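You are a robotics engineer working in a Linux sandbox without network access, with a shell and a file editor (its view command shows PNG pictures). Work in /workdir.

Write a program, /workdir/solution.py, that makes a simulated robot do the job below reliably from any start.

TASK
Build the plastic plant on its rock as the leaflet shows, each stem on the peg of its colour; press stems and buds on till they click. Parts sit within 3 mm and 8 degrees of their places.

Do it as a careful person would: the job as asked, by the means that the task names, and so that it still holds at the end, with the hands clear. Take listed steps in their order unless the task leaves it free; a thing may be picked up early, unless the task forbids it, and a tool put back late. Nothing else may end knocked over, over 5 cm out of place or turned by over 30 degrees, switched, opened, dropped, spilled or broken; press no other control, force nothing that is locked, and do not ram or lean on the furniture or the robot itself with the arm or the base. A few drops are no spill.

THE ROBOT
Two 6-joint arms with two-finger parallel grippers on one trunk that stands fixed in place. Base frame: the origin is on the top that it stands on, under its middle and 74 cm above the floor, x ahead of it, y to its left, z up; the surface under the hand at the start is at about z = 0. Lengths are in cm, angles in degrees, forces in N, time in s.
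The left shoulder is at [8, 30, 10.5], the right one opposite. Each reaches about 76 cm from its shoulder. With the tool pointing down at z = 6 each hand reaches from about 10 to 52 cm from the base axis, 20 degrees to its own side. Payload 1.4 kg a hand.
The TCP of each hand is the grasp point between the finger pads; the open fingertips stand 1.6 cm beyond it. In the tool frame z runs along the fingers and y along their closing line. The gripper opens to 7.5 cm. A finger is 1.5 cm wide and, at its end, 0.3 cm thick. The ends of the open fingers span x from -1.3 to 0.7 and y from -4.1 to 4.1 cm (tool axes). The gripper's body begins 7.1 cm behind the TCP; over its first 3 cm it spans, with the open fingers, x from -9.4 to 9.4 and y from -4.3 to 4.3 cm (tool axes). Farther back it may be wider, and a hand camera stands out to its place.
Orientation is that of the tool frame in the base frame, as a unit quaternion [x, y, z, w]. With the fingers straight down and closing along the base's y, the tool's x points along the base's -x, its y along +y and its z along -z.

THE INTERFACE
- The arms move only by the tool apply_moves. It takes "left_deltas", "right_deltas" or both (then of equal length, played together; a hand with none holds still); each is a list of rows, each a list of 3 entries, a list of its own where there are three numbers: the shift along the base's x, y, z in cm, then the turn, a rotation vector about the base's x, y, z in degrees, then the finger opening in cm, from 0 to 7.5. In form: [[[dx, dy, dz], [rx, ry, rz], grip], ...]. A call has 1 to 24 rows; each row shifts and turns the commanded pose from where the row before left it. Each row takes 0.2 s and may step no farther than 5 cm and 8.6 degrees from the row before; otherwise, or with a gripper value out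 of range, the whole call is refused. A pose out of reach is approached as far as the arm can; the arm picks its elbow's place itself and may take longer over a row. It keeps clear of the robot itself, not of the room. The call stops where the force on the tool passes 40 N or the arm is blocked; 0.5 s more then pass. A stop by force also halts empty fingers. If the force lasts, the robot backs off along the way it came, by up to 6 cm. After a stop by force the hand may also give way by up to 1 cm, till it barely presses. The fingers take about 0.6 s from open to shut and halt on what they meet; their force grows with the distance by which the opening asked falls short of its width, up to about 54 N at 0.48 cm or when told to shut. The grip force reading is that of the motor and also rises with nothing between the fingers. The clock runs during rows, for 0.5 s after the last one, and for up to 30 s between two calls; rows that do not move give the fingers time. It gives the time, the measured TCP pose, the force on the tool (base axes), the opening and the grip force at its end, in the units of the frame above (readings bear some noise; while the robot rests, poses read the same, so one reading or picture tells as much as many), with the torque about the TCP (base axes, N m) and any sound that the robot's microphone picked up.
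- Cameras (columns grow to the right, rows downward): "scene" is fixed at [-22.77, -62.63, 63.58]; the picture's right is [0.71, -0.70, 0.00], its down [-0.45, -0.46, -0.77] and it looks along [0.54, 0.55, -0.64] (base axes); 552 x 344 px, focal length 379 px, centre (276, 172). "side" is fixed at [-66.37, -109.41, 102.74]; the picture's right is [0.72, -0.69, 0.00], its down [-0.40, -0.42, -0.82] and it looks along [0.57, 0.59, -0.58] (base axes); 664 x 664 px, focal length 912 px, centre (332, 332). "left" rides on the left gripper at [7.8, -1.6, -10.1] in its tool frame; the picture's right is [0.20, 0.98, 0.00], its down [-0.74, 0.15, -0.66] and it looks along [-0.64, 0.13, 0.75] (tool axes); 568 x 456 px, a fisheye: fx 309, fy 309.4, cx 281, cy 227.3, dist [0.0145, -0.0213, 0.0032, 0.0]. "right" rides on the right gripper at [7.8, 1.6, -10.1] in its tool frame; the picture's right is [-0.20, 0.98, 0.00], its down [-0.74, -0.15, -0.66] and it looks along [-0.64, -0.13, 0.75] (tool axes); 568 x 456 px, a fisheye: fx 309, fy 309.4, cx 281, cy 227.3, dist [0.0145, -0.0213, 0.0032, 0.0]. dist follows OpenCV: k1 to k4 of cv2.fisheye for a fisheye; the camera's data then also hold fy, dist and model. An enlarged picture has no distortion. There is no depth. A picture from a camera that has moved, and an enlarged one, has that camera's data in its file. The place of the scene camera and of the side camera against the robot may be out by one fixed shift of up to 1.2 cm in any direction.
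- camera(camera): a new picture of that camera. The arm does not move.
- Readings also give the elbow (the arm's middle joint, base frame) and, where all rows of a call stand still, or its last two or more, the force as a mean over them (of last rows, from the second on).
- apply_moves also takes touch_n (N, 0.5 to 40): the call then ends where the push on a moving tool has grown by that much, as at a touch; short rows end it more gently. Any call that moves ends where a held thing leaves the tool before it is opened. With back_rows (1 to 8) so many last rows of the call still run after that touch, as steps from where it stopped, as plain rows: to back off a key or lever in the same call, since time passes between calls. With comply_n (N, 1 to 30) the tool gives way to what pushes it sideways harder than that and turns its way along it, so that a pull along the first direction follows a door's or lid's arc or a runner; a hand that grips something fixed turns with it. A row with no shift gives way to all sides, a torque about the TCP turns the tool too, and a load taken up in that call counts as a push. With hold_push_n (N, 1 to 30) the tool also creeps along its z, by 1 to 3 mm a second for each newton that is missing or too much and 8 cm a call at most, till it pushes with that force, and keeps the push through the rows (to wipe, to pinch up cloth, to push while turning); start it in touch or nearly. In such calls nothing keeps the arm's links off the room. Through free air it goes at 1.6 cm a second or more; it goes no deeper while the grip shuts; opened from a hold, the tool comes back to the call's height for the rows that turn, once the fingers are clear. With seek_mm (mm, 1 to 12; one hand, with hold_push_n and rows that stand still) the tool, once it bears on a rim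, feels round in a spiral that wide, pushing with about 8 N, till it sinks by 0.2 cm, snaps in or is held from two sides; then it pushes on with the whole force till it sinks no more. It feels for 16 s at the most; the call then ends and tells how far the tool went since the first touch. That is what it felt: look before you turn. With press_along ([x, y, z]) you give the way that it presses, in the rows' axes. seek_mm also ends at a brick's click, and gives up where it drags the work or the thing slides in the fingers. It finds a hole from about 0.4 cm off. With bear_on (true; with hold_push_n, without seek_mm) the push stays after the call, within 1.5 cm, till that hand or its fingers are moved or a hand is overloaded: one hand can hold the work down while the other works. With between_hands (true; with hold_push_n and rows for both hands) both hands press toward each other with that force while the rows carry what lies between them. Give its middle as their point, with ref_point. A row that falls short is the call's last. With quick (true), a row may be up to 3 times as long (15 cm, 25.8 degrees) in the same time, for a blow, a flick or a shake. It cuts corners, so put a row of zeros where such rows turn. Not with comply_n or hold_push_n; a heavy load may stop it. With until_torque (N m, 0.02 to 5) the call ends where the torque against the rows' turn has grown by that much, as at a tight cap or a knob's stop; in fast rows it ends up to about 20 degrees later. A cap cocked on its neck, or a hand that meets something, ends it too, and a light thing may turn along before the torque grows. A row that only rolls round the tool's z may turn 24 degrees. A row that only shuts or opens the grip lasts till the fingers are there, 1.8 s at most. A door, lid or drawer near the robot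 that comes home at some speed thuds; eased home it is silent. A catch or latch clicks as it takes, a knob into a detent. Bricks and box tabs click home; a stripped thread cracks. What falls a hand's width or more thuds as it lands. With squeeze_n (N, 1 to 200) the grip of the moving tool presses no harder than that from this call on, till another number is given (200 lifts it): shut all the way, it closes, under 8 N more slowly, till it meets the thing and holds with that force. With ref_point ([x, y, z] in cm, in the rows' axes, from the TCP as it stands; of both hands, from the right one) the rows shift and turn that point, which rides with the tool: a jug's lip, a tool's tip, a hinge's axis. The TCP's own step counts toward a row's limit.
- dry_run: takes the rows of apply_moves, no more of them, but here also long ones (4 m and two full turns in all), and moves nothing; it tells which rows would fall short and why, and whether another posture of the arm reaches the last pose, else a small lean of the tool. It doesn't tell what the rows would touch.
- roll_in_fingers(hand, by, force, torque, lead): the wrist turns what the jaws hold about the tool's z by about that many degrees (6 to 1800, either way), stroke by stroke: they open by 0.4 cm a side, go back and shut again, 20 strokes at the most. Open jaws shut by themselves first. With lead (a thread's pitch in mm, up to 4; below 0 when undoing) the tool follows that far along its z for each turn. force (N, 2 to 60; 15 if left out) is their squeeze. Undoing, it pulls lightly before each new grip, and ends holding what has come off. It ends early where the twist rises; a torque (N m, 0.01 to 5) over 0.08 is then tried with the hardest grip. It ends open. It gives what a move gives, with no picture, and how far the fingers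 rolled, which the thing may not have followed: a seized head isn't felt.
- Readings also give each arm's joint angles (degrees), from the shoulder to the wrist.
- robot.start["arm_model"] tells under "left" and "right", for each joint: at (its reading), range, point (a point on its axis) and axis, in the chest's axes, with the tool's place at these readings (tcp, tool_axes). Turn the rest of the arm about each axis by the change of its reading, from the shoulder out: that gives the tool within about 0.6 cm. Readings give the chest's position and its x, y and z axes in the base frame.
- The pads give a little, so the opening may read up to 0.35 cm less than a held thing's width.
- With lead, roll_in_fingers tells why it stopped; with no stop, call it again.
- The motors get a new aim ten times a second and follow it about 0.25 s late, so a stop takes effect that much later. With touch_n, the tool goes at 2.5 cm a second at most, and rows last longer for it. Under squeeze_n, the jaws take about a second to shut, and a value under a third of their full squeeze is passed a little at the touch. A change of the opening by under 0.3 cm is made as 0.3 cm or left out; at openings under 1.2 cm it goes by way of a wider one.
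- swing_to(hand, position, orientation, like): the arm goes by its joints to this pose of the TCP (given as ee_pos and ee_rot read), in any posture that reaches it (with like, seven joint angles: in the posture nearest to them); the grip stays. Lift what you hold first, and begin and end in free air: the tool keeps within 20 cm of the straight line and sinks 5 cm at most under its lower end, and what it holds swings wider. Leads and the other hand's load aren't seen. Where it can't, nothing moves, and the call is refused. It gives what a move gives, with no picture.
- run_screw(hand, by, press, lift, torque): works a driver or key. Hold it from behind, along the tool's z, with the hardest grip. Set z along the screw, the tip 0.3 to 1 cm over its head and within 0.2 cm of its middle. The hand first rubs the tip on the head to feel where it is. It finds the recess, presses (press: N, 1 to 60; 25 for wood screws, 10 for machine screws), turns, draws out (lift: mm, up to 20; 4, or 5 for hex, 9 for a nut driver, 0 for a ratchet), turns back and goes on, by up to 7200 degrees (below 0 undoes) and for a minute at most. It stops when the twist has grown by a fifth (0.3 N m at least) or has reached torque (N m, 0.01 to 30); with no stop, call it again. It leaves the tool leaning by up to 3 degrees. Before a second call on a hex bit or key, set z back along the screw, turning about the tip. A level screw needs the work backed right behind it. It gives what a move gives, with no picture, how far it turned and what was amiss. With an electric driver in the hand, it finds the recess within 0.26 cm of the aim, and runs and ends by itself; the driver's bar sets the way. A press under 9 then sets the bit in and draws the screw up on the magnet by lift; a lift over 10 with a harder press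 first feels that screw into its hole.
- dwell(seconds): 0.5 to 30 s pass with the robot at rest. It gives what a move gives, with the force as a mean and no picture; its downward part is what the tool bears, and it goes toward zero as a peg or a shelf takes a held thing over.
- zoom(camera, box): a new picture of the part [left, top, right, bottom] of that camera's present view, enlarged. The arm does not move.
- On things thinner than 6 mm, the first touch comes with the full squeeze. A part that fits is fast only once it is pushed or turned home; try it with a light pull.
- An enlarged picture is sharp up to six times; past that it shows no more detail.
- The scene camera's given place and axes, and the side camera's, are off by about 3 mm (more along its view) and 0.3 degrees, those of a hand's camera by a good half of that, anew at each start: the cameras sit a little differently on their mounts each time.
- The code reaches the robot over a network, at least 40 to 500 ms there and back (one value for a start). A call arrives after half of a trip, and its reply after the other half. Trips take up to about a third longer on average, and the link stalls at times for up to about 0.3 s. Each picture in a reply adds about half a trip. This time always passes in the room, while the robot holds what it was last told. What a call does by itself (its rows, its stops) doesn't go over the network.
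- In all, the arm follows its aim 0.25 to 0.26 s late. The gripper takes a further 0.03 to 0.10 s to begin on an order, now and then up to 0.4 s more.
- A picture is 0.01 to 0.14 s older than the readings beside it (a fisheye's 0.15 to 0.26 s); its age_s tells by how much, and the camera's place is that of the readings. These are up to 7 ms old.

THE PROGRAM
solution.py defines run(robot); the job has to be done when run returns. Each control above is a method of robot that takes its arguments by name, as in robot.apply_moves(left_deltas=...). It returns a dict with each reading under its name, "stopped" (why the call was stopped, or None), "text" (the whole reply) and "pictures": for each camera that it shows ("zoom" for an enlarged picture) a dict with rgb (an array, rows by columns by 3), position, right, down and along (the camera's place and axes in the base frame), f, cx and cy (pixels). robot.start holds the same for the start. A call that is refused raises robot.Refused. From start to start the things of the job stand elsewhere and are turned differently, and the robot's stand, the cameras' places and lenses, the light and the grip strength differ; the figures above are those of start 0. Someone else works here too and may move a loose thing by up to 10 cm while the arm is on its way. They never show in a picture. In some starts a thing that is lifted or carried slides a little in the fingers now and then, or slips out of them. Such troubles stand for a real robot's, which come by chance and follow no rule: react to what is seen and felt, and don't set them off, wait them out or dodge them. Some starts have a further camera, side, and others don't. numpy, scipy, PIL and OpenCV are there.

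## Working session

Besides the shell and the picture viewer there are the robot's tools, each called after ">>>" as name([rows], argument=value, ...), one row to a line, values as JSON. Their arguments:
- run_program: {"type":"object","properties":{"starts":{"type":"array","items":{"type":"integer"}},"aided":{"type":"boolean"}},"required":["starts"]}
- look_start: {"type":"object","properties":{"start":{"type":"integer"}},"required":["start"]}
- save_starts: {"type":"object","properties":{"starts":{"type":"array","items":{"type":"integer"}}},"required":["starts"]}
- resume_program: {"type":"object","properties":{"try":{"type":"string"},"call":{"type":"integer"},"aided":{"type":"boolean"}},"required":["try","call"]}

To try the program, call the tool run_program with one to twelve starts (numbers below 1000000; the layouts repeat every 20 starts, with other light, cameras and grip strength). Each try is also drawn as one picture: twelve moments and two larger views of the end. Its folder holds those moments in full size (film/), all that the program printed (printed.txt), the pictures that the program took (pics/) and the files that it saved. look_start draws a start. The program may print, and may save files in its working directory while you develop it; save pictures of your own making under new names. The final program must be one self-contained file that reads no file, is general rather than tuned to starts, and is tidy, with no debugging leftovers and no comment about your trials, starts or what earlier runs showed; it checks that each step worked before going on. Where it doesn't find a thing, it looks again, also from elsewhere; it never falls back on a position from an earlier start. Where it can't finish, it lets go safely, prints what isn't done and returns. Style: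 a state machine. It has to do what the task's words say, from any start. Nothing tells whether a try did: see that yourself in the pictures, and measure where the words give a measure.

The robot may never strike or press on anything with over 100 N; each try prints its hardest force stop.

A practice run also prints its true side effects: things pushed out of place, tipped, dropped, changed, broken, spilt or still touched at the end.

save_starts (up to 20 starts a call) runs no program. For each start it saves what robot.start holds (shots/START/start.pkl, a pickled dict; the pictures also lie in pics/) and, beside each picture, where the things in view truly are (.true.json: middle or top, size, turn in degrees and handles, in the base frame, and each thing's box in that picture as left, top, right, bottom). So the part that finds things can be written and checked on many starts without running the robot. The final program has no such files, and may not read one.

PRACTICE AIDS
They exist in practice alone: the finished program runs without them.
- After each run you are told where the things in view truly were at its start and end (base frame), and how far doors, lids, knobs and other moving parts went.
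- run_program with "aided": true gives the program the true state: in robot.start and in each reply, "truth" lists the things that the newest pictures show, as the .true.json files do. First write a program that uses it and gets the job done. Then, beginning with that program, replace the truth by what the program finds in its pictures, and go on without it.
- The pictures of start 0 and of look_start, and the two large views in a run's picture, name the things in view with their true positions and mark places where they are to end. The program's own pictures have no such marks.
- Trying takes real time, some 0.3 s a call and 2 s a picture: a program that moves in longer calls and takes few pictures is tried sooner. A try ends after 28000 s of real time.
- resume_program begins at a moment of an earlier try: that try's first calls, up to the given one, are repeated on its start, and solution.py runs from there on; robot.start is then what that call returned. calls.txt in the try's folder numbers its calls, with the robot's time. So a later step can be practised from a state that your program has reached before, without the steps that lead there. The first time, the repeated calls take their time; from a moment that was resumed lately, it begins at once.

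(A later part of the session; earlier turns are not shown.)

```bash
cd /workdir && ls -la . src dev && cat b.sh && cat src/a_head.py src/b_vision.py
```

```text
.:
total 100
drwxr-xr-x  9 agent agent  4096 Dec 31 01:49 .
drwxr-xr-x 22 root  root   4096 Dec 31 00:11 ..
-rwxr-xr-x  1 agent agent   160 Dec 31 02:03 b.sh
drwxr-xr-x  2 agent agent  4096 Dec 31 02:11 dev
drwxr-xr-x  2 agent agent  4096 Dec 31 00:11 pics
drwxr-xr-x 33 agent agent  4096 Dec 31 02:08 runs
drwxr-xr-x 22 agent agent  4096 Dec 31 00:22 shots
-rw-r--r--  1 agent agent 59864 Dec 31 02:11 solution.py
drwxr-xr-x  2 agent agent  4096 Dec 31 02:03 src
drwxr-xr-x  3 agent agent  4096 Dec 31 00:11 start0
drwxr-xr-x  2 agent agent  4096 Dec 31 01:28 tmp

dev:
total 184
drwxr-xr-x 2 agent agent 4096 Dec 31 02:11 .
drwxr-xr-x 9 agent agent 4096 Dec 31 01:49 ..
-rw-r--r-- 1 agent agent  928 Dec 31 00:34 a2.py
-rw-r--r-- 1 agent agent  574 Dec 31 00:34 a3.py
-rw-r--r-- 1 agent agent  771 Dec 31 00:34 a4.py
-rw-r--r-- 1 agent agent  483 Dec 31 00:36 a5.py
-rw-r--r-- 1 agent agent  545 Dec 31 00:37 a6.py
-rw-r--r-- 1 agent agent 1153 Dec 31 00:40 a7.py
-rw-r--r-- 1 agent agent 1517 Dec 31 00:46 a8.py
-rw-r--r-- 1 agent agent 2542 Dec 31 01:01 c1.py
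-rw-r--r-- 1 agent agent 1344 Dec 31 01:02 c2.py
-rw-r--r-- 1 agent agent  635 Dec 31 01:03 c3.py
-rw-r--r-- 1 agent agent  662 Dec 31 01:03 c4.py
-rw-r--r-- 1 agent agent 2597 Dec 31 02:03 dbg.py
-rw-r--r-- 1 agent agent  780 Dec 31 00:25 e1.py
-rw-r--r-- 1 agent agent  506 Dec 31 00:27 e2.py
-rw-r--r-- 1 agent agent 2182 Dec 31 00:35 e3.py
-rw-r--r-- 1 agent agent  851 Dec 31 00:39 e4.py
-rw-r--r-- 1 agent agent 1085 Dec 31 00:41 e5.py
-rw-r--r-- 1 agent agent 1217 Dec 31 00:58 e6.py
-rw-r--r-- 1 agent agent 2871 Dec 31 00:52 f1.py
-rw-r--r-- 1 agent agent 2703 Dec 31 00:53 f2.py
-rw-r--r-- 1 agent agent 2005 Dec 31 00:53 f3.py
-rw-r--r-- 1 agent agent 1894 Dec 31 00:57 f4.py
-rw-r--r-- 1 agent agent  648 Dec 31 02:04 f5.py
-rw-r--r-- 1 agent agent 3931 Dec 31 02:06 fake.py
-rw-r--r-- 1 agent agent 1409 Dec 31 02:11 h1.py
-rw-r--r-- 1 agent agent 2176 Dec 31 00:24 kin.py
-rw-r--r-- 1 agent agent  943 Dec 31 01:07 m2.py
-rw-r--r-- 1 agent agent  976 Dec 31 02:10 m3.py
-rw-r--r-- 1 agent agent 1065 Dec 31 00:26 mont.py
-rw-r--r-- 1 agent agent  674 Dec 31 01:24 mv.py
-rw-r--r-- 1 agent agent 1363 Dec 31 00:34 plot.py
-rw-r--r-- 1 agent agent 1329 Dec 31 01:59 s1.py
-rw-r--r-- 1 agent agent 1153 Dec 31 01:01 shapes.py
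-rw-r--r-- 1 agent agent 1094 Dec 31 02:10 sv.py
-rw-r--r-- 1 agent agent 2877 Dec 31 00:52 v0.py
-rw-r--r-- 1 agent agent 3520 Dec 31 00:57 v1.py
-rw-r--r-- 1 agent agent 5748 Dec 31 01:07 x1.py
-rw-r--r-- 1 agent agent 7724 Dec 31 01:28 x2.py
-rw-r--r-- 1 agent agent  849 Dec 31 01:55 x3.py
-rw-r--r-- 1 agent agent  740 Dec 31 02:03 x4.py
-rw-r--r-- 1 agent agent 6918 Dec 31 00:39 xlib.py

src:
total 76
drwxr-xr-x 2 agent agent  4096 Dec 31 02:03 .
drwxr-xr-x 9 agent agent  4096 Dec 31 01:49 ..
-rw-r--r-- 1 agent agent  7165 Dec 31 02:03 a_head.py
-rw-r--r-- 1 agent agent 11814 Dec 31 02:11 b_vision.py
-rw-r--r-- 1 agent agent 12293 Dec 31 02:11 c_arm.py
-rw-r--r-- 1 agent agent 16727 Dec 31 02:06 d_plan.py
-rw-r--r-- 1 agent agent  8528 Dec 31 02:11 e_find.py
#!/bin/bash
cd /workdir; cat src/a_head.py src/b_vision.py src/c_arm.py src/d_plan.py src/e_find.py "$@" dev/dbg.py > solution.py; python3 -c "import solution"
"""Builds the plastic plant on its rock.

One hand carries a part while the other one watches from the side. Outline models of the parts
are fitted to both hand cameras' pictures, and the part is steered until its hole is over its
peg or stem. Lengths are in cm, angles in degrees, forces in N.
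"""
import heapq
from dataclasses import dataclass
from enum import Enum, auto
from functools import lru_cache
from itertools import islice

import cv2
import numpy as np
from scipy.spatial import cKDTree
from scipy.spatial.transform import Rotation

# --------------------------------------------------------------------------------------------
# Geometry

UP = np.array([0.0, 0.0, 1.0])
norm = np.linalg.norm


def unit(v):
    return v / (norm(v, axis=-1, keepdims=True) + 1e-12)


def turn(axis, angle):
    """Rotation matrix about the base's x (0), y (1) or z (2)."""
    c, s = np.cos(np.radians(angle)), np.sin(np.radians(angle))
    i, j = (axis + 1) % 3, (axis + 2) % 3
    matrix = np.eye(3)
    matrix[i, i], matrix[i, j], matrix[j, i], matrix[j, j] = c, -s, s, c
    return matrix


def rotation(vector):
    return Rotation.from_rotvec(vector, degrees=True).as_matrix()


def rotation_vector(matrix):
    return Rotation.from_matrix(matrix).as_rotvec(degrees=True)


def angle_between(a, b):
    return np.degrees(np.arctan2(norm(np.cross(a, b)), a @ b))


def swing(a, b):
    """The shortest rotation that takes direction a to direction b."""
    axis = np.cross(a, b)
    return rotation(unit(axis if norm(axis) > 1e-9 else np.roll(a, 1)) * angle_between(a, b))


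def bearing(v):
    return np.degrees(np.arctan2(v[1], v[0]))


def wrap(angle, period=360.0):
    return (angle + period / 2) % period - period / 2


def leaning(yaw, pitch):
    """Tool orientation with the fingers tipped from straight down toward the bearing yaw."""
    return turn(2, yaw) @ turn(1, -pitch) @ np.diag([-1.0, 1.0, -1.0])


class Pose:
    def __init__(self, p, R=None):
        self.p = np.array(p, float)
        self.R = np.eye(3) if R is None else np.array(R, float)

    def __matmul__(self, other):
        if isinstance(other, Pose):
            return Pose(self.R @ other.p + self.p, self.R @ other.R)
        return np.asarray(other, float) @ self.R.T + self.p

    @property
    def axis(self):
        return self.R[:, 2]

    def inverse(self):
        return Pose(-self.R.T @ self.p, self.R.T)

    def shifted(self, by):
        return Pose(self.p + by, self.R)

    def turned(self, matrix, about=None):
        about = self.p if about is None else about
        return Pose(about + matrix @ (self.p - about), matrix @ self.R)

    @property
    def tilt(self):
        return angle_between(self.axis, UP)

    def along(self, distance):
        return self.p + self.axis * distance


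class Shape:
    """A union of convex pieces, each given by its corners."""

    def __init__(self, *pieces):
        self.pieces = pieces
        self.corners = np.concatenate(pieces)
        self.starts = np.cumsum([0] + [len(piece) for piece in pieces])

    def placed(self, pose):
        return Shape(*[pose @ piece for piece in self.pieces])


def lathe(*profile, sides=24):
    """Corners of a convex solid of revolution from (radius, height) pairs."""
    a = np.linspace(0, 2 * np.pi, sides, endpoint=False)
    return np.concatenate([np.c_[r * np.cos(a), r * np.sin(a), np.full(sides, z)]
                           for r, z in profile])


# --------------------------------------------------------------------------------------------
# The kit. Every part has its origin at the mouth of its hole and its z along the hole.

PLANT = {  # stem colour: its rings from the bottom up, and its bud
    "white": (("green", "red", "yellow"), "orange"),
    "black": (("green", "teal", "teal", "red", "yellow"), "purple"),
    "brown": (("green", "green", "teal", "teal", "red", "yellow"), "pink"),
}
STEPS = [  # (stem, part) in the leaflet's order
    *((stem, stem) for stem in PLANT),
    *((stem, ring) for colour in ("green", "teal", "red", "yellow")
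      for stem, (rings, _) in PLANT.items() for ring in rings if ring == colour),
    *((stem, bud) for stem, (_, bud) in PLANT.items())]
PEG_PLACES = {"white": 7.0, "black": -7.0, "brown": 0.0}  # along the rock
STAGGER = 25.0     # turn of each ring's leaves against those under it
HUB_HEIGHT = 1.8   # also that of a stem's socket
HOLE_DEPTH = 0.9
PEG_HEIGHT = 0.95
ROD_RADIUS = 0.2
ROCK_TOP = 1.9
TRAY_FLOOR = 0.4
STEM_LENGTH = {stem: HUB_HEIGHT * (1 + len(rings)) + HOLE_DEPTH for stem, (rings, _) in PLANT.items()}
HUES = {"green": (122, 24), "teal": (170, 20), "red": (2, 14), "yellow": (47, 14),
        "purple": (265, 25), "pink": (334, 15), "orange": (24, 12), "brown": (18, 13)}


def blade(length, width):
    """Flat outline of a leaf that points along x."""
    steps = ((0.0, 0.25), (0.32, 0.8), (0.62, 1.0), (0.86, 0.6), (1.0, 0.07))
    return np.array([[t * length, side * w * width / 2] for t, w in steps for side in (1, -1)])


def ring_shape(count, slope, blades):
    hub = lathe((0.59, 0), (0.635, 0.05), (0.635, HUB_HEIGHT - 0.05), (0.59, HUB_HEIGHT))
    leaves = [np.array([[x + 0.55, y, 0.15 + slope * x + face]
                        for x, y in flat for face in (-0.012, 0.012)]) for flat in blades]
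    return Shape(hub, *[leaf @ turn(2, 360 / count * i).T for i in range(count) for leaf in leaves])


def frond():
    blades = [blade(2.33, 0.22)]
    for i, length in enumerate((0.6, 0.74, 0.8, 0.78, 0.69, 0.52)):
        for side in (1, -1):
            blades.append(blade(length, 0.18) @ turn(2, side * 65)[:2, :2].T + [0.53 + 0.278 * i, 0])
    return blades


def rod_piece(bottom, top):
    return lathe((ROD_RADIUS, bottom), (ROD_RADIUS, top - 0.06), (0.14, top), sides=16)


SOCKET = lathe((0.7, 0), (0.7, HUB_HEIGHT))
DISC = lathe((1.35, -0.02), (1.35, 0), sides=40)
PEG = Shape(DISC, lathe((0.3, 0), (0.3, PEG_HEIGHT - 0.11), (0.2, PEG_HEIGHT)))
BUD = Shape(lathe((0.62, 0), (0.62, 1.3)),
            lathe((0.68, 1.27), (0.865, 1.49), (0.97, 1.95), (0.8, 2.52), (0.38, 3.02)))


@dataclass(eq=False)
class Kind:
    form: str
    colour: str
    shape: Shape
    radius: float       # of the whole part
    height: float
    grip_height: float  # where the fingers take it
    grip_width: float
    period: float = 0.0  # turn after which it looks the same; 0 for round parts

    @property
    def opening(self):
        return max(2.6, self.grip_width + 1.3)


def ring_kind(colour, count, slope, blades):
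    shape = ring_shape(count, slope, blades)
    return Kind("ring", colour, shape, shape.corners[:, 0].max(), HUB_HEIGHT, 1.6, 1.27, 360 / count)


KINDS = {kind.colour: kind for kind in (
    ring_kind("green", 6, 0.245, [blade(2.52, 1.34)]),
    ring_kind("teal", 6, 0.26, frond()),
    ring_kind("red", 7, 0.32, [blade(1.92, 0.82)]),
    ring_kind("yellow", 8, 0.41, [blade(1.55, 0.54)]),
    *(Kind("bud", bud, BUD, 1.0, 3.05, 1.95, 1.95) for _, bud in PLANT.values()),
    *(Kind("stem", colour, Shape(SOCKET, rod_piece(HUB_HEIGHT, length)), 0.7, length,
           max(3.6, length - 6.0), 2 * ROD_RADIUS) for colour, length in STEM_LENGTH.items()))}


# --------------------------------------------------------------------------------------------
# Pictures

def sample(image, pixels):
    """Bilinear look-up; zero outside the picture."""
    flat = pixels.reshape(-1, 2).astype(np.float32)
    padded = np.concatenate([flat, np.zeros((-len(flat) % 1024, 2), np.float32)])
    values = cv2.remap(image, padded.reshape(-1, 1024, 2), None, cv2.INTER_LINEAR)
    depth = image.shape[2:]
    return values.reshape((-1,) + depth)[:len(flat)].reshape(pixels.shape[:-1] + depth)


def ramp(value, low, high):
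    return np.clip((value - low) / (high - low), 0, 1)


def blur(image, sigma):
    return cv2.GaussianBlur(image, (0, 0), sigma)


class Lens:
    """A camera's place and projection."""

    def __init__(self, picture, pose):
        self.pose = pose
        self.f = np.array([picture["f"], picture.get("fy", picture["f"])], float)
        self.centre = np.array([picture["cx"], picture["cy"]], float)
        self.bend = picture["dist"] if picture.get("model") == "fisheye" else None
        self.size = np.array(picture["rgb"].shape[1::-1])

    def stretch(self, angle):
        return 1 + sum(k * angle ** (2 * i + 2) for i, k in enumerate(self.bend))

    def project(self, points):
        local = (np.asarray(points, float) - self.pose.p) @ self.pose.R
        if self.bend is None:
            return self.centre + self.f * local[..., :2] / np.maximum(local[..., 2:], 0.5)
        angle = np.arctan2(norm(local[..., :2], axis=-1, keepdims=True), local[..., 2:])
        return self.centre + self.f * unit(local[..., :2]) * angle * self.stretch(np.minimum(angle, 1.3))

    def ray(self, pixels):
        flat = (np.asarray(pixels, float) - self.centre) / self.f
        if self.bend is None:
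            return unit(np.concatenate([flat, np.ones_like(flat[..., :1])], -1) @ self.pose.R.T)
        radius = angle = norm(flat, axis=-1, keepdims=True)
        for _ in range(5):
            angle = radius / self.stretch(angle)
        return np.concatenate([unit(flat) * np.sin(angle), np.cos(angle)], -1) @ self.pose.R.T

    def scale(self, point):
        """Pixels per cm at this point."""
        across = unit(np.cross(point - self.pose.p, self.pose.R[:, 1]))
        return norm(self.project(point + 0.1 * across) - self.project(point)) / 0.1

    def shows(self, pixels, margin=4):
        return ((pixels > margin) & (pixels < self.size - 1 - margin)).all(-1)


def picture_pose(picture):
    return Pose(picture["position"], np.array([picture[k] for k in ("right", "down", "along")]).T)


class View(Lens):
    """A picture with its camera, and the colours and edges in it."""

    def __init__(self, picture, pose):
        super().__init__(picture, pose)
        smooth = blur(picture["rgb"].astype(np.float32), 0.8)
        self.hsv = cv2.cvtColor(smooth / 255, cv2.COLOR_RGB2HSV)
        self.log = np.log(smooth + 25)
        self.grain = max(0.04, 3.5 * np.median(norm(self.log[:, 2:] - self.log[:, :-2], axis=-1)))
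        self.tints = {}
        self.covered = np.zeros(self.size[::-1], np.uint8)
        if self.bend is not None:
            self.covered[:] = 255
            cv2.circle(self.covered, tuple(int(c) for c in self.centre), int(0.97 * self.f[0]), 0, -1)

    def tint(self, colour):
        """How much each pixel looks like a part of this colour, from 0 to 1."""
        if colour not in self.tints:
            hue, saturation, value = cv2.split(self.hsv)
            if colour == "black":
                like = ramp(value, 0.38, 0.24) * ramp(saturation * value, 0.09, 0.05)
            elif colour == "white":
                like = ramp(value, 0.25, 0.4) * ramp(saturation, 0.26, 0.16)
            else:
                middle, width = HUES[colour]
                least = 0.2 if colour in ("green", "teal", "purple") else 0.33
                like = (ramp(abs(wrap(hue - middle)), width + 3, width - 3)
                        * ramp(saturation, least, least + 0.2) * ramp(value, 0.03, 0.08))
            self.tints[colour] = like.astype(np.float32)
        return self.tints[colour]

    def border(self, colour, pixels, normals):
        """How much each place looks like the border of a part, the normal pointing out of it."""
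        step = norm(sample(self.log, pixels + 1.2 * normals)
                    - sample(self.log, pixels - 1.2 * normals), axis=-1)
        edge = step ** 2 / (step ** 2 + self.grain ** 2) * (0.6 + 0.4 * ramp(step, 0, 0.6))
        tint = self.tint(colour)
        inside, outside = sample(tint, pixels - 2 * normals), sample(tint, pixels + 2 * normals)
        if colour == "white":
            return edge * (0.1 + 0.9 * inside)
        return edge * (0.05 * (1 - outside) + 0.95 * inside * (1 - 0.9 * outside))

    def silhouette(self, shape, pose):
        """The filled silhouette, and the corner numbers that each edge of a piece runs between."""
        pixels = self.project(pose @ shape.corners).astype(np.float32)
        mask = np.zeros(self.size[::-1], np.uint8)
        edges = []
        for first, end in zip(shape.starts, shape.starts[1:]):
            hull = cv2.convexHull(pixels[first:end], returnPoints=False)[:, 0] + first
            cv2.fillConvexPoly(mask, np.round(pixels[hull] * 16).astype(np.int32), 255, 8, 4)
            edges.append(np.c_[hull, np.roll(hull, -1)])
        return mask, np.concatenate(edges), pixels

    def cover(self, shape, pose):
        """Marks the part of the picture that this shape hides from later fits."""
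        self.covered |= cv2.dilate(self.silhouette(shape, pose)[0], np.ones((7, 7)))

    def bares(self, points):
        """The share of these points that lies in the picture and is not hidden."""
        pixels = self.project(points)
        return (self.shows(pixels) & (sample(self.covered, pixels) < 100)).mean()

    def outline(self, shape, pose, hidden=None, spacing=3.0):
        """Points on the visible outline (in the shape's frame) and their normals in the picture."""
        mask, edges, pixels = self.silhouette(shape, pose)
        runs = pixels[edges[:, 1]] - pixels[edges[:, 0]]
        lengths = norm(runs, axis=1)
        ends = np.cumsum(lengths)
        marks = np.arange(spacing / 2, ends[-1], max(spacing, ends[-1] / 1500))
        which = np.searchsorted(ends, marks)
        share = ((ends[which] - marks) / lengths[which])[:, None]
        points = shape.corners[edges[which, 0]] * share + shape.corners[edges[which, 1]] * (1 - share)
        normals = unit(runs[which] @ [[0, -1], [1, 0]])
        pixels = self.project(pose @ points)
        free = self.shows(pixels) & (sample(mask, pixels + 2 * normals) < 100)
        free &= sample(self.covered, pixels) < 100
        if hidden is not None:
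            free &= sample(self.silhouette(hidden, pose)[0], pixels) < 100
        return points[free], normals[free]


@dataclass
class Match:
    pose: Pose
    quality: float  # share of the outline that the picture bears out


def shortlist(view, shape, colour, guesses, reach, hidden, count):
    """Slides each guess over the picture; returns the poses where the outline fits best."""
    scale = view.scale(guesses[0].p)
    cell = max(1.0, 0.07 * scale)
    gx, gy = cv2.Sobel(view.log, -1, 1, 0) / 4, cv2.Sobel(view.log, -1, 0, 1) / 4
    xx, yy, xy = (gx * gx).sum(-1), (gy * gy).sum(-1), (gx * gy).sum(-1)
    tint = view.tint(colour)
    weight = cv2.dilate(tint, np.ones((5, 5))) / (xx + yy + view.grain ** 2)
    contrast = 0.5 if colour == "white" else 3.0
    features = np.dstack([(xx - yy) * weight, 2 * xy * weight,
                          cv2.Sobel(tint, -1, 1, 0) * contrast / 4, cv2.Sobel(tint, -1, 0, 1) * contrast / 4])
    features = blur(cv2.resize(features.astype(np.float32), None, fx=1 / cell, fy=1 / cell,
                               interpolation=cv2.INTER_AREA), 1.0)
    span = int(reach * scale / cell) + 1
    padded = cv2.copyMakeBorder(features, span, span + 2, span, span + 2, cv2.BORDER_CONSTANT)
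    shifts = np.stack(np.meshgrid(*[np.arange(-span, span + 1)] * 2), -1)
    nearness = 1 - 0.25 * (norm(shifts, axis=-1) / span) ** 2
    found = []
    for guess in guesses:
        points, normals = view.outline(shape, guess, hidden)
        if len(points) < 8:
            continue
        cells = np.round((view.project(guess @ points) + 0.5) / cell - 0.5).astype(int)
        (left, top), (width, height) = cells.min(0), np.ptp(cells, axis=0) + 1
        nx, ny = normals.T
        template = np.zeros((height, width, 4), np.float32)
        np.add.at(template, (cells[:, 1] - top, cells[:, 0] - left),
                  np.c_[nx * nx - ny * ny, 2 * nx * ny, -nx, -ny] / len(points))
        window = padded[top:top + height + 2 * span, left:left + width + 2 * span]
        score = cv2.matchTemplate(window, template, cv2.TM_CCORR) * nearness
        for _ in range(2):
            _, best, _, spot = cv2.minMaxLoc(score)
            cv2.circle(score, spot, 4, 0, -1)
            middle = guess @ points.mean(0)
            moved = view.ray(view.project(middle) + shifts[spot[1], spot[0]] * cell)
            found.append((best, guess.shifted(view.pose.p + moved * norm(middle - view.pose.p) - middle)))
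    return [pose for _, pose in sorted(found, key=lambda entry: -entry[0])[:count]]


def refine(view, shape, colour, guess, spread, hidden):
    """Pulls the outline onto the borders near it. spread: the guess's doubt in cm and degrees."""
    stiffness = np.diag(np.repeat(spread, 3) ** -2.0)
    pose, moved, quality = guess, np.zeros(6), 0.0
    for sigma in np.geomspace(max(1.5, 0.09 * view.scale(guess.p)), 1.2, 4):
        points, normals = view.outline(shape, pose, hidden)
        if len(points) < 8:
            return Match(guess, 0.0)
        probes = np.linspace(-2.5 * sigma, 2.5 * sigma, int(4 * sigma) + 7)
        window = np.exp(-0.5 * (probes / sigma) ** 2) * (probes[1] - probes[0])
        for _ in range(5):
            world = pose @ points
            pixels = view.project(world)
            pull = np.stack([((view.project(world + 0.01 * e) - pixels) * normals).sum(1) / 0.01
                             for e in np.eye(3)], 1)
            jacobian = np.c_[pull, np.radians(np.cross(world - pose.p, pull))]
            evidence = view.border(colour, pixels[:, None] + probes[:, None] * normals[:, None],
                                   normals[:, None])
            votes = evidence ** 2 * window
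            total = votes.sum(1) + 1e-9
            weights = total / (total + 0.15) / (2 * sigma) ** 2
            step = 1.3 * np.linalg.solve(jacobian.T * weights @ jacobian + stiffness,
                                         jacobian.T * weights @ (votes @ probes / total) - stiffness @ moved)
            moved += step
            pose = pose.turned(rotation(step[3:])).shifted(step[:3])
        quality = ramp(evidence[:, abs(probes) < 1.6].max(1), 0.08, 0.4).mean()
    return Match(pose, float(quality))


def match(view, shape, colour, guesses, reach, spread=(0.7, 3.0), hidden=None, tries=3):
    """The best fit of a shape within reach (cm across the view) of any of the guessed poses."""
    matches = [refine(view, shape, colour, pose, spread, hidden)
               for pose in shortlist(view, shape, colour, guesses, reach, hidden, tries)]
    return max(matches, key=lambda m: m.quality, default=Match(guesses[0], 0.0))


def spun(pose, span, step=4.0):
    """The pose turned about its own axis by every step within the span."""
    return [pose.turned(rotation(pose.axis * a)) for a in np.arange(-span / 2, span / 2 + 0.1, step)]


def rocked(view, pose, span, step=1.5):
    """The pose turned about the line of sight by every step within the span."""
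    sight = unit(pose.p - view.pose.p)
    return [pose.turned(rotation(sight * a)) for a in np.arange(-span / 2, span / 2 + 0.1, step)]
```

```bash
cd /workdir && cat src/c_arm.py
```

```text
# --------------------------------------------------------------------------------------------
# The arms

SHOULDER, ELBOW, WRIST_PITCH, WRIST_YAW = 1, 2, 3, 4
JOINT_LIMITS = np.array([[-148, 173], [-88, 118], [2, 175], [-88, 88], [2, 178], [-118, 118]], float)
DEAD_BAND = np.array([0.4, 0.85, 1.0, 0.95, 0.85, 0.8])    # by this a moving joint trails its aim
JOINT_STIFFNESS = np.radians([80, 80, 80, 10, 10, 10])     # N m per degree
SHAKE = np.r_[np.linspace(4, 1.4, 8) * np.resize([1, -1], 8), 0]  # in dead bands
UPPER_ARM, FOREARM, WRIST_LINK = 26.4, np.array([24.5, 0, 6.0]), 7.4
WRIST_TO_TCP = np.array([4.4, 0, 16.63])
FLANGE = turn(1, 90)


class Trouble(Exception):
    """A step did not go as it should."""


class Arm:
    """Kinematics and state of one arm. joints = motor readings + learned zero offsets."""

    def __init__(self, side, reading):
        self.side = side
        self.sign = 1 if side == "right" else -1
        self.base = np.array(reading["chest position"]) + [6.0, -30.0 * self.sign, 0.0]
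        self.offsets = np.zeros(6)
        self.slack = np.full(6, 0.15)  # where a shaken joint comes to rest, from its aim
        self.read(reading)
        self.aim = self.motors.copy()
        self.opening = min(7.5, self.width)
        self.picture = reading["pictures"][side]
        self.mount = self.tool.inverse() @ picture_pose(self.picture)

    def read(self, reading):
        tool = Pose(reading[self.side + "_ee_pos"],
                    Rotation.from_quat(reading[self.side + "_ee_rot"]).as_matrix())
        self.motors = self.inverse(tool)[0]
        self.width = reading[self.side + "_gripper_width"]
        self.squeeze = reading[self.side + "_grip_force"]
        self.force = np.array(reading.get(self.side + "_mean force", reading[self.side + "_force"]))

    @property
    def joints(self):
        return self.motors + self.offsets

    @property
    def tool(self):
        return self.forward(self.joints)

    def chain(self, q):
        """The tool's pose, and a point on each joint's axis with that axis."""
        plane = turn(2, self.sign * q[0])
        shoulder = self.base + plane @ [2.0, 0, 0]
        elbow = shoulder + plane @ turn(1, q[1]) @ [0, 0, UPPER_ARM]
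        wrist = elbow + plane @ turn(1, q[1] + q[2] - 90) @ FOREARM
        link = plane @ turn(1, q[1] + q[2] + q[3] - 90)
        hand = wrist + link[:, 0] * WRIST_LINK
        yawed = link @ turn(2, self.sign * (90 - q[4]))
        R = yawed @ turn(0, self.sign * q[5]) @ FLANGE
        axes = [self.sign * UP, *[plane[:, 1]] * 3, -self.sign * link[:, 2], self.sign * yawed[:, 0]]
        return (Pose(hand + R @ WRIST_TO_TCP, R),
                np.array([self.base, shoulder, elbow, wrist, hand, hand]), np.array(axes))

    def forward(self, q):
        return self.chain(q)[0]

    def jacobian(self, q, point=None):
        """Shift of a point that rides with the tool, and the tool's turn, per degree of each joint."""
        tool, places, axes = self.chain(q)
        return np.r_[np.radians(np.cross(axes, (tool.p if point is None else point) - places)).T, axes.T]

    def inverse(self, tool):
        """Joint angles for a pose of the tool, and the cosine of the elbow's bend."""
        hand = tool.p - tool.R @ WRIST_TO_TCP - self.base
        heading = bearing(hand)
        R = turn(2, -heading) @ tool.R @ FLANGE.T
        pitch = bearing([R[0, 0], -R[2, 0]])
        R = turn(1, -pitch) @ R
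        yaw = bearing(R[:, 0])
        roll = bearing((turn(2, -yaw) @ R)[1:, 1])
        out = norm(hand[:2]) - 2.0 - WRIST_LINK * np.cos(np.radians(pitch))
        rise = hand[2] + WRIST_LINK * np.sin(np.radians(pitch))
        fore = norm(FOREARM)
        cosine = (out ** 2 + rise ** 2 - UPPER_ARM ** 2 - fore ** 2) / (2 * UPPER_ARM * fore)
        bend = np.arccos(np.clip(cosine, -1, 1))
        shoulder = bearing([rise, out]) - bearing([UPPER_ARM + fore * np.cos(bend), fore * np.sin(bend)])
        elbow = np.degrees(bend) + bearing(FOREARM[::2])
        return np.array([self.sign * heading, shoulder, elbow, pitch - shoulder - elbow + 90,
                         90 - self.sign * yaw, self.sign * roll]), cosine

    def solve(self, tool, margin=3.0):
        """Joint angles for a pose of the tool; None where it is out of reach."""
        q, cosine = self.inverse(tool)
        motors = q - self.offsets
        within = (motors > JOINT_LIMITS[:, 0] + margin) & (motors < JOINT_LIMITS[:, 1] - margin)
        return q if abs(cosine) < 0.93 and within.all() else None

    def posture(self, heading, distance, height, pitch):
        """Joint angles with the TCP so far from the arm's base, the heading counted inward."""
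        heading *= self.sign
        place = self.base * [1, 1, 0] + turn(2, heading) @ [distance, 0, height]
        return self.inverse(Pose(place, leaning(heading, pitch)))[0]

    def raised(self, q, height):
        """The joint angles at which the shoulder alone has lifted the tool by about this much."""
        return q + np.eye(6)[SHOULDER] * height / self.jacobian(q)[2, SHOULDER]

    def split(self, point, shift):
        """Splits a shift of a point on the tool: turns of wrist pitch, wrist yaw and shoulder,
        and the shift that each of them makes."""
        columns = self.jacobian(self.joints, point)[:3, [WRIST_PITCH, WRIST_YAW, SHOULDER]]
        turns = np.linalg.solve(columns, shift)
        return turns, (columns * turns).T

    def lens(self):
        return Lens(self.picture, self.tool @ self.mount)

    def aims_along(self, waypoints, stride):
        """Motor aims, row by row, that lead through these joint angles in spite of the friction.

        The last aim lies in the middle of the dead bands, where the joints do not creep.
        """
        here, lead, aims = self.motors, np.zeros(6), []
        for q in waypoints:
            goal = q - self.offsets
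            way = goal - here
            lead = np.clip(lead + way / 0.15, -1, 1)
            rows = int(max(norm(self.forward(goal).p - self.forward(here).p) / stride,
                           abs(way).sum() / 7.0)) + 1
            aims += [here + way * k / rows + lead * DEAD_BAND for k in range(1, rows + 1)]
            here = goal
        return aims + [aims[-1]] * 3 + [here]

    def in_steps(self, aims):
        """The same aims with others put in wherever a row would be too long."""
        steps, last = [], self.aim
        for aim in aims:
            a, b = self.forward(last), self.forward(aim)
            count = int(max(norm(b.p - a.p) / 4.5, norm(rotation_vector(b.R @ a.R.T)) / 8.0)) + 1
            steps += [last + (aim - last) * k / count for k in range(1, count + 1)]
            last = aim
        return steps

    def rows_for(self, aims):
        """Rows for apply_moves; the arm's aim then is the last of these."""
        rows = []
        for aim in aims:
            a, b = self.forward(self.aim), self.forward(aim)
            rows.append([(b.p - a.p).tolist(), rotation_vector(b.R @ a.R.T).tolist(), self.opening])
            self.aim = aim
        return rows


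class Rig:
    """The robot: both arms and their cameras."""

    def __init__(self, robot):
        self.robot = robot
        self.arms = [Arm(side, robot.start) for side in ("left", "right")]
        self.clicked = False

    def other(self, arm):
        return self.arms[arm is self.arms[0]]

    def send(self, aims, rest=0, **options):
        """Plays rows of motor aims ({arm: [aim, ...]}), then rests for some rows."""
        aims = {arm: arm.in_steps(rows) for arm, rows in aims.items()}
        count = max(len(rows) for rows in aims.values()) + rest
        aims = {arm: rows + [rows[-1] if rows else arm.aim] * (count - len(rows))
                for arm, rows in aims.items()}
        for first in range(0, count, 24):
            reply = self.robot.apply_moves(**options, **{
                arm.side + "_deltas": arm.rows_for(rows[first:first + 24]) for arm, rows in aims.items()})
            for arm in self.arms:
                arm.read(reply)
            self.clicked |= "snap" in reply["text"] or "click" in reply["text"]
            if reply["stopped"]:
                for arm in aims:
                    arm.aim = arm.motors.copy()
                raise Trouble("the arm was stopped: " + str(reply["stopped"]))

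    def move(self, paths, stride=3.0, **options):
        """Moves through joint angles ({arm: [q, ...]})."""
        self.send({arm: arm.aims_along(path, stride) for arm, path in paths.items()}, **options)

    def glide(self, arm, goal, stride=1.0):
        """Moves the tool along a straight line."""
        start = arm.tool
        spin = rotation_vector(goal.R @ start.R.T)
        count = int(max(norm(goal.p - start.p) / stride, norm(spin) / 4)) + 1
        path = [arm.solve(start.turned(rotation(spin * t)).shifted((goal.p - start.p) * t), 0.0)
                for t in np.arange(1, count + 1) / count]
        if any(q is None for q in path):
            raise Trouble("the pose is out of reach")
        self.move({arm: path})

    def steer(self, arm, point, goal, tolerance):
        """Turns the wrist till the shoulder alone would bring a point of the tool to the goal.

        A shake that dies away keeps the joints from sticking.
        """
        for _ in range(6):
            here = arm.tool @ point
            turns, shifts = arm.split(here, goal - here)
            moving = np.zeros(6, bool)
            moving[[WRIST_PITCH, WRIST_YAW]] = norm(shifts[:2], axis=1) > tolerance
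            if not moving.any():
                return
            aim = arm.aim.copy()
            aim[moving] = (arm.motors - arm.slack)[moving] + turns[:2][moving[[WRIST_PITCH, WRIST_YAW]]]
            self.send({arm: [aim + moving * DEAD_BAND * share for share in SHAKE]})
            arm.slack += 0.4 * moving * (arm.motors - aim - arm.slack)

    def lower(self, arm, point, goal):
        """Brings a point of the tool to the goal's height by the shoulder alone."""
        here = arm.tool @ point
        turns, shifts = arm.split(here, goal - here)
        if shifts[2, 2] < -0.08:
            self.move({arm: [arm.joints + np.eye(6)[SHOULDER] * turns[2]]}, stride=0.4)

    def descend(self, arm, goal, point, height, tolerance):
        """Reaches a pose from this height, whence friction throws the tool off the least."""
        q = arm.solve(goal, 0.0)
        if q is None:
            raise Trouble("the pose is out of reach")
        self.glide(arm, arm.forward(arm.raised(q, height)))
        self.steer(arm, point, goal @ point, tolerance)
        self.lower(arm, point, goal @ point)

    def press(self, arm, start, point, direction, force):
        """Pushes a point of the tool along a line with this force, keeping the tool as at start."""
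        goal = start.shifted(direction * max(0.0, (arm.tool.p - start.p) @ direction))
        q, ahead = arm.solve(goal, 0.0), arm.solve(goal.shifted(direction), 0.0)
        if q is None or ahead is None:
            raise Trouble("the pose is out of reach")
        torques = np.degrees(arm.jacobian(q, goal @ point)[:3].T @ direction) * force / 100
        lead = np.clip((ahead - q) / 0.5, -1, 1) * DEAD_BAND
        self.send({arm: [q - arm.offsets + lead + torques / JOINT_STIFFNESS]}, rest=3)

    def relax(self, arm):
        """Takes off whatever force the arm exerts."""
        self.send({arm: [(arm.aim + arm.motors) / 2, arm.motors]}, rest=1)
        self.send({arm: [arm.motors]})

    def grip(self, arm, opening, squeeze=200):
        arm.opening = float(opening)
        self.send({arm: []}, rest=4, squeeze_n=squeeze)

    def look(self, arm, point=None, radius=None):
        """A picture from the hand's camera; enlarged to this radius round a point, if given."""
        if point is None:
            picture = self.robot.camera(camera=arm.side)["pictures"][arm.side]
        else:
            lens = arm.lens()
            half = np.clip(radius * lens.scale(point), 38, lens.size.min() / 2 - 1)
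            middle = np.clip(lens.project(point), half, lens.size - half)
            box = [int(v) for v in np.r_[middle - half, middle + half]]
            picture = self.robot.zoom(camera=arm.side, box=box)["pictures"]["zoom"]
        return View(picture, arm.tool @ arm.mount)
```

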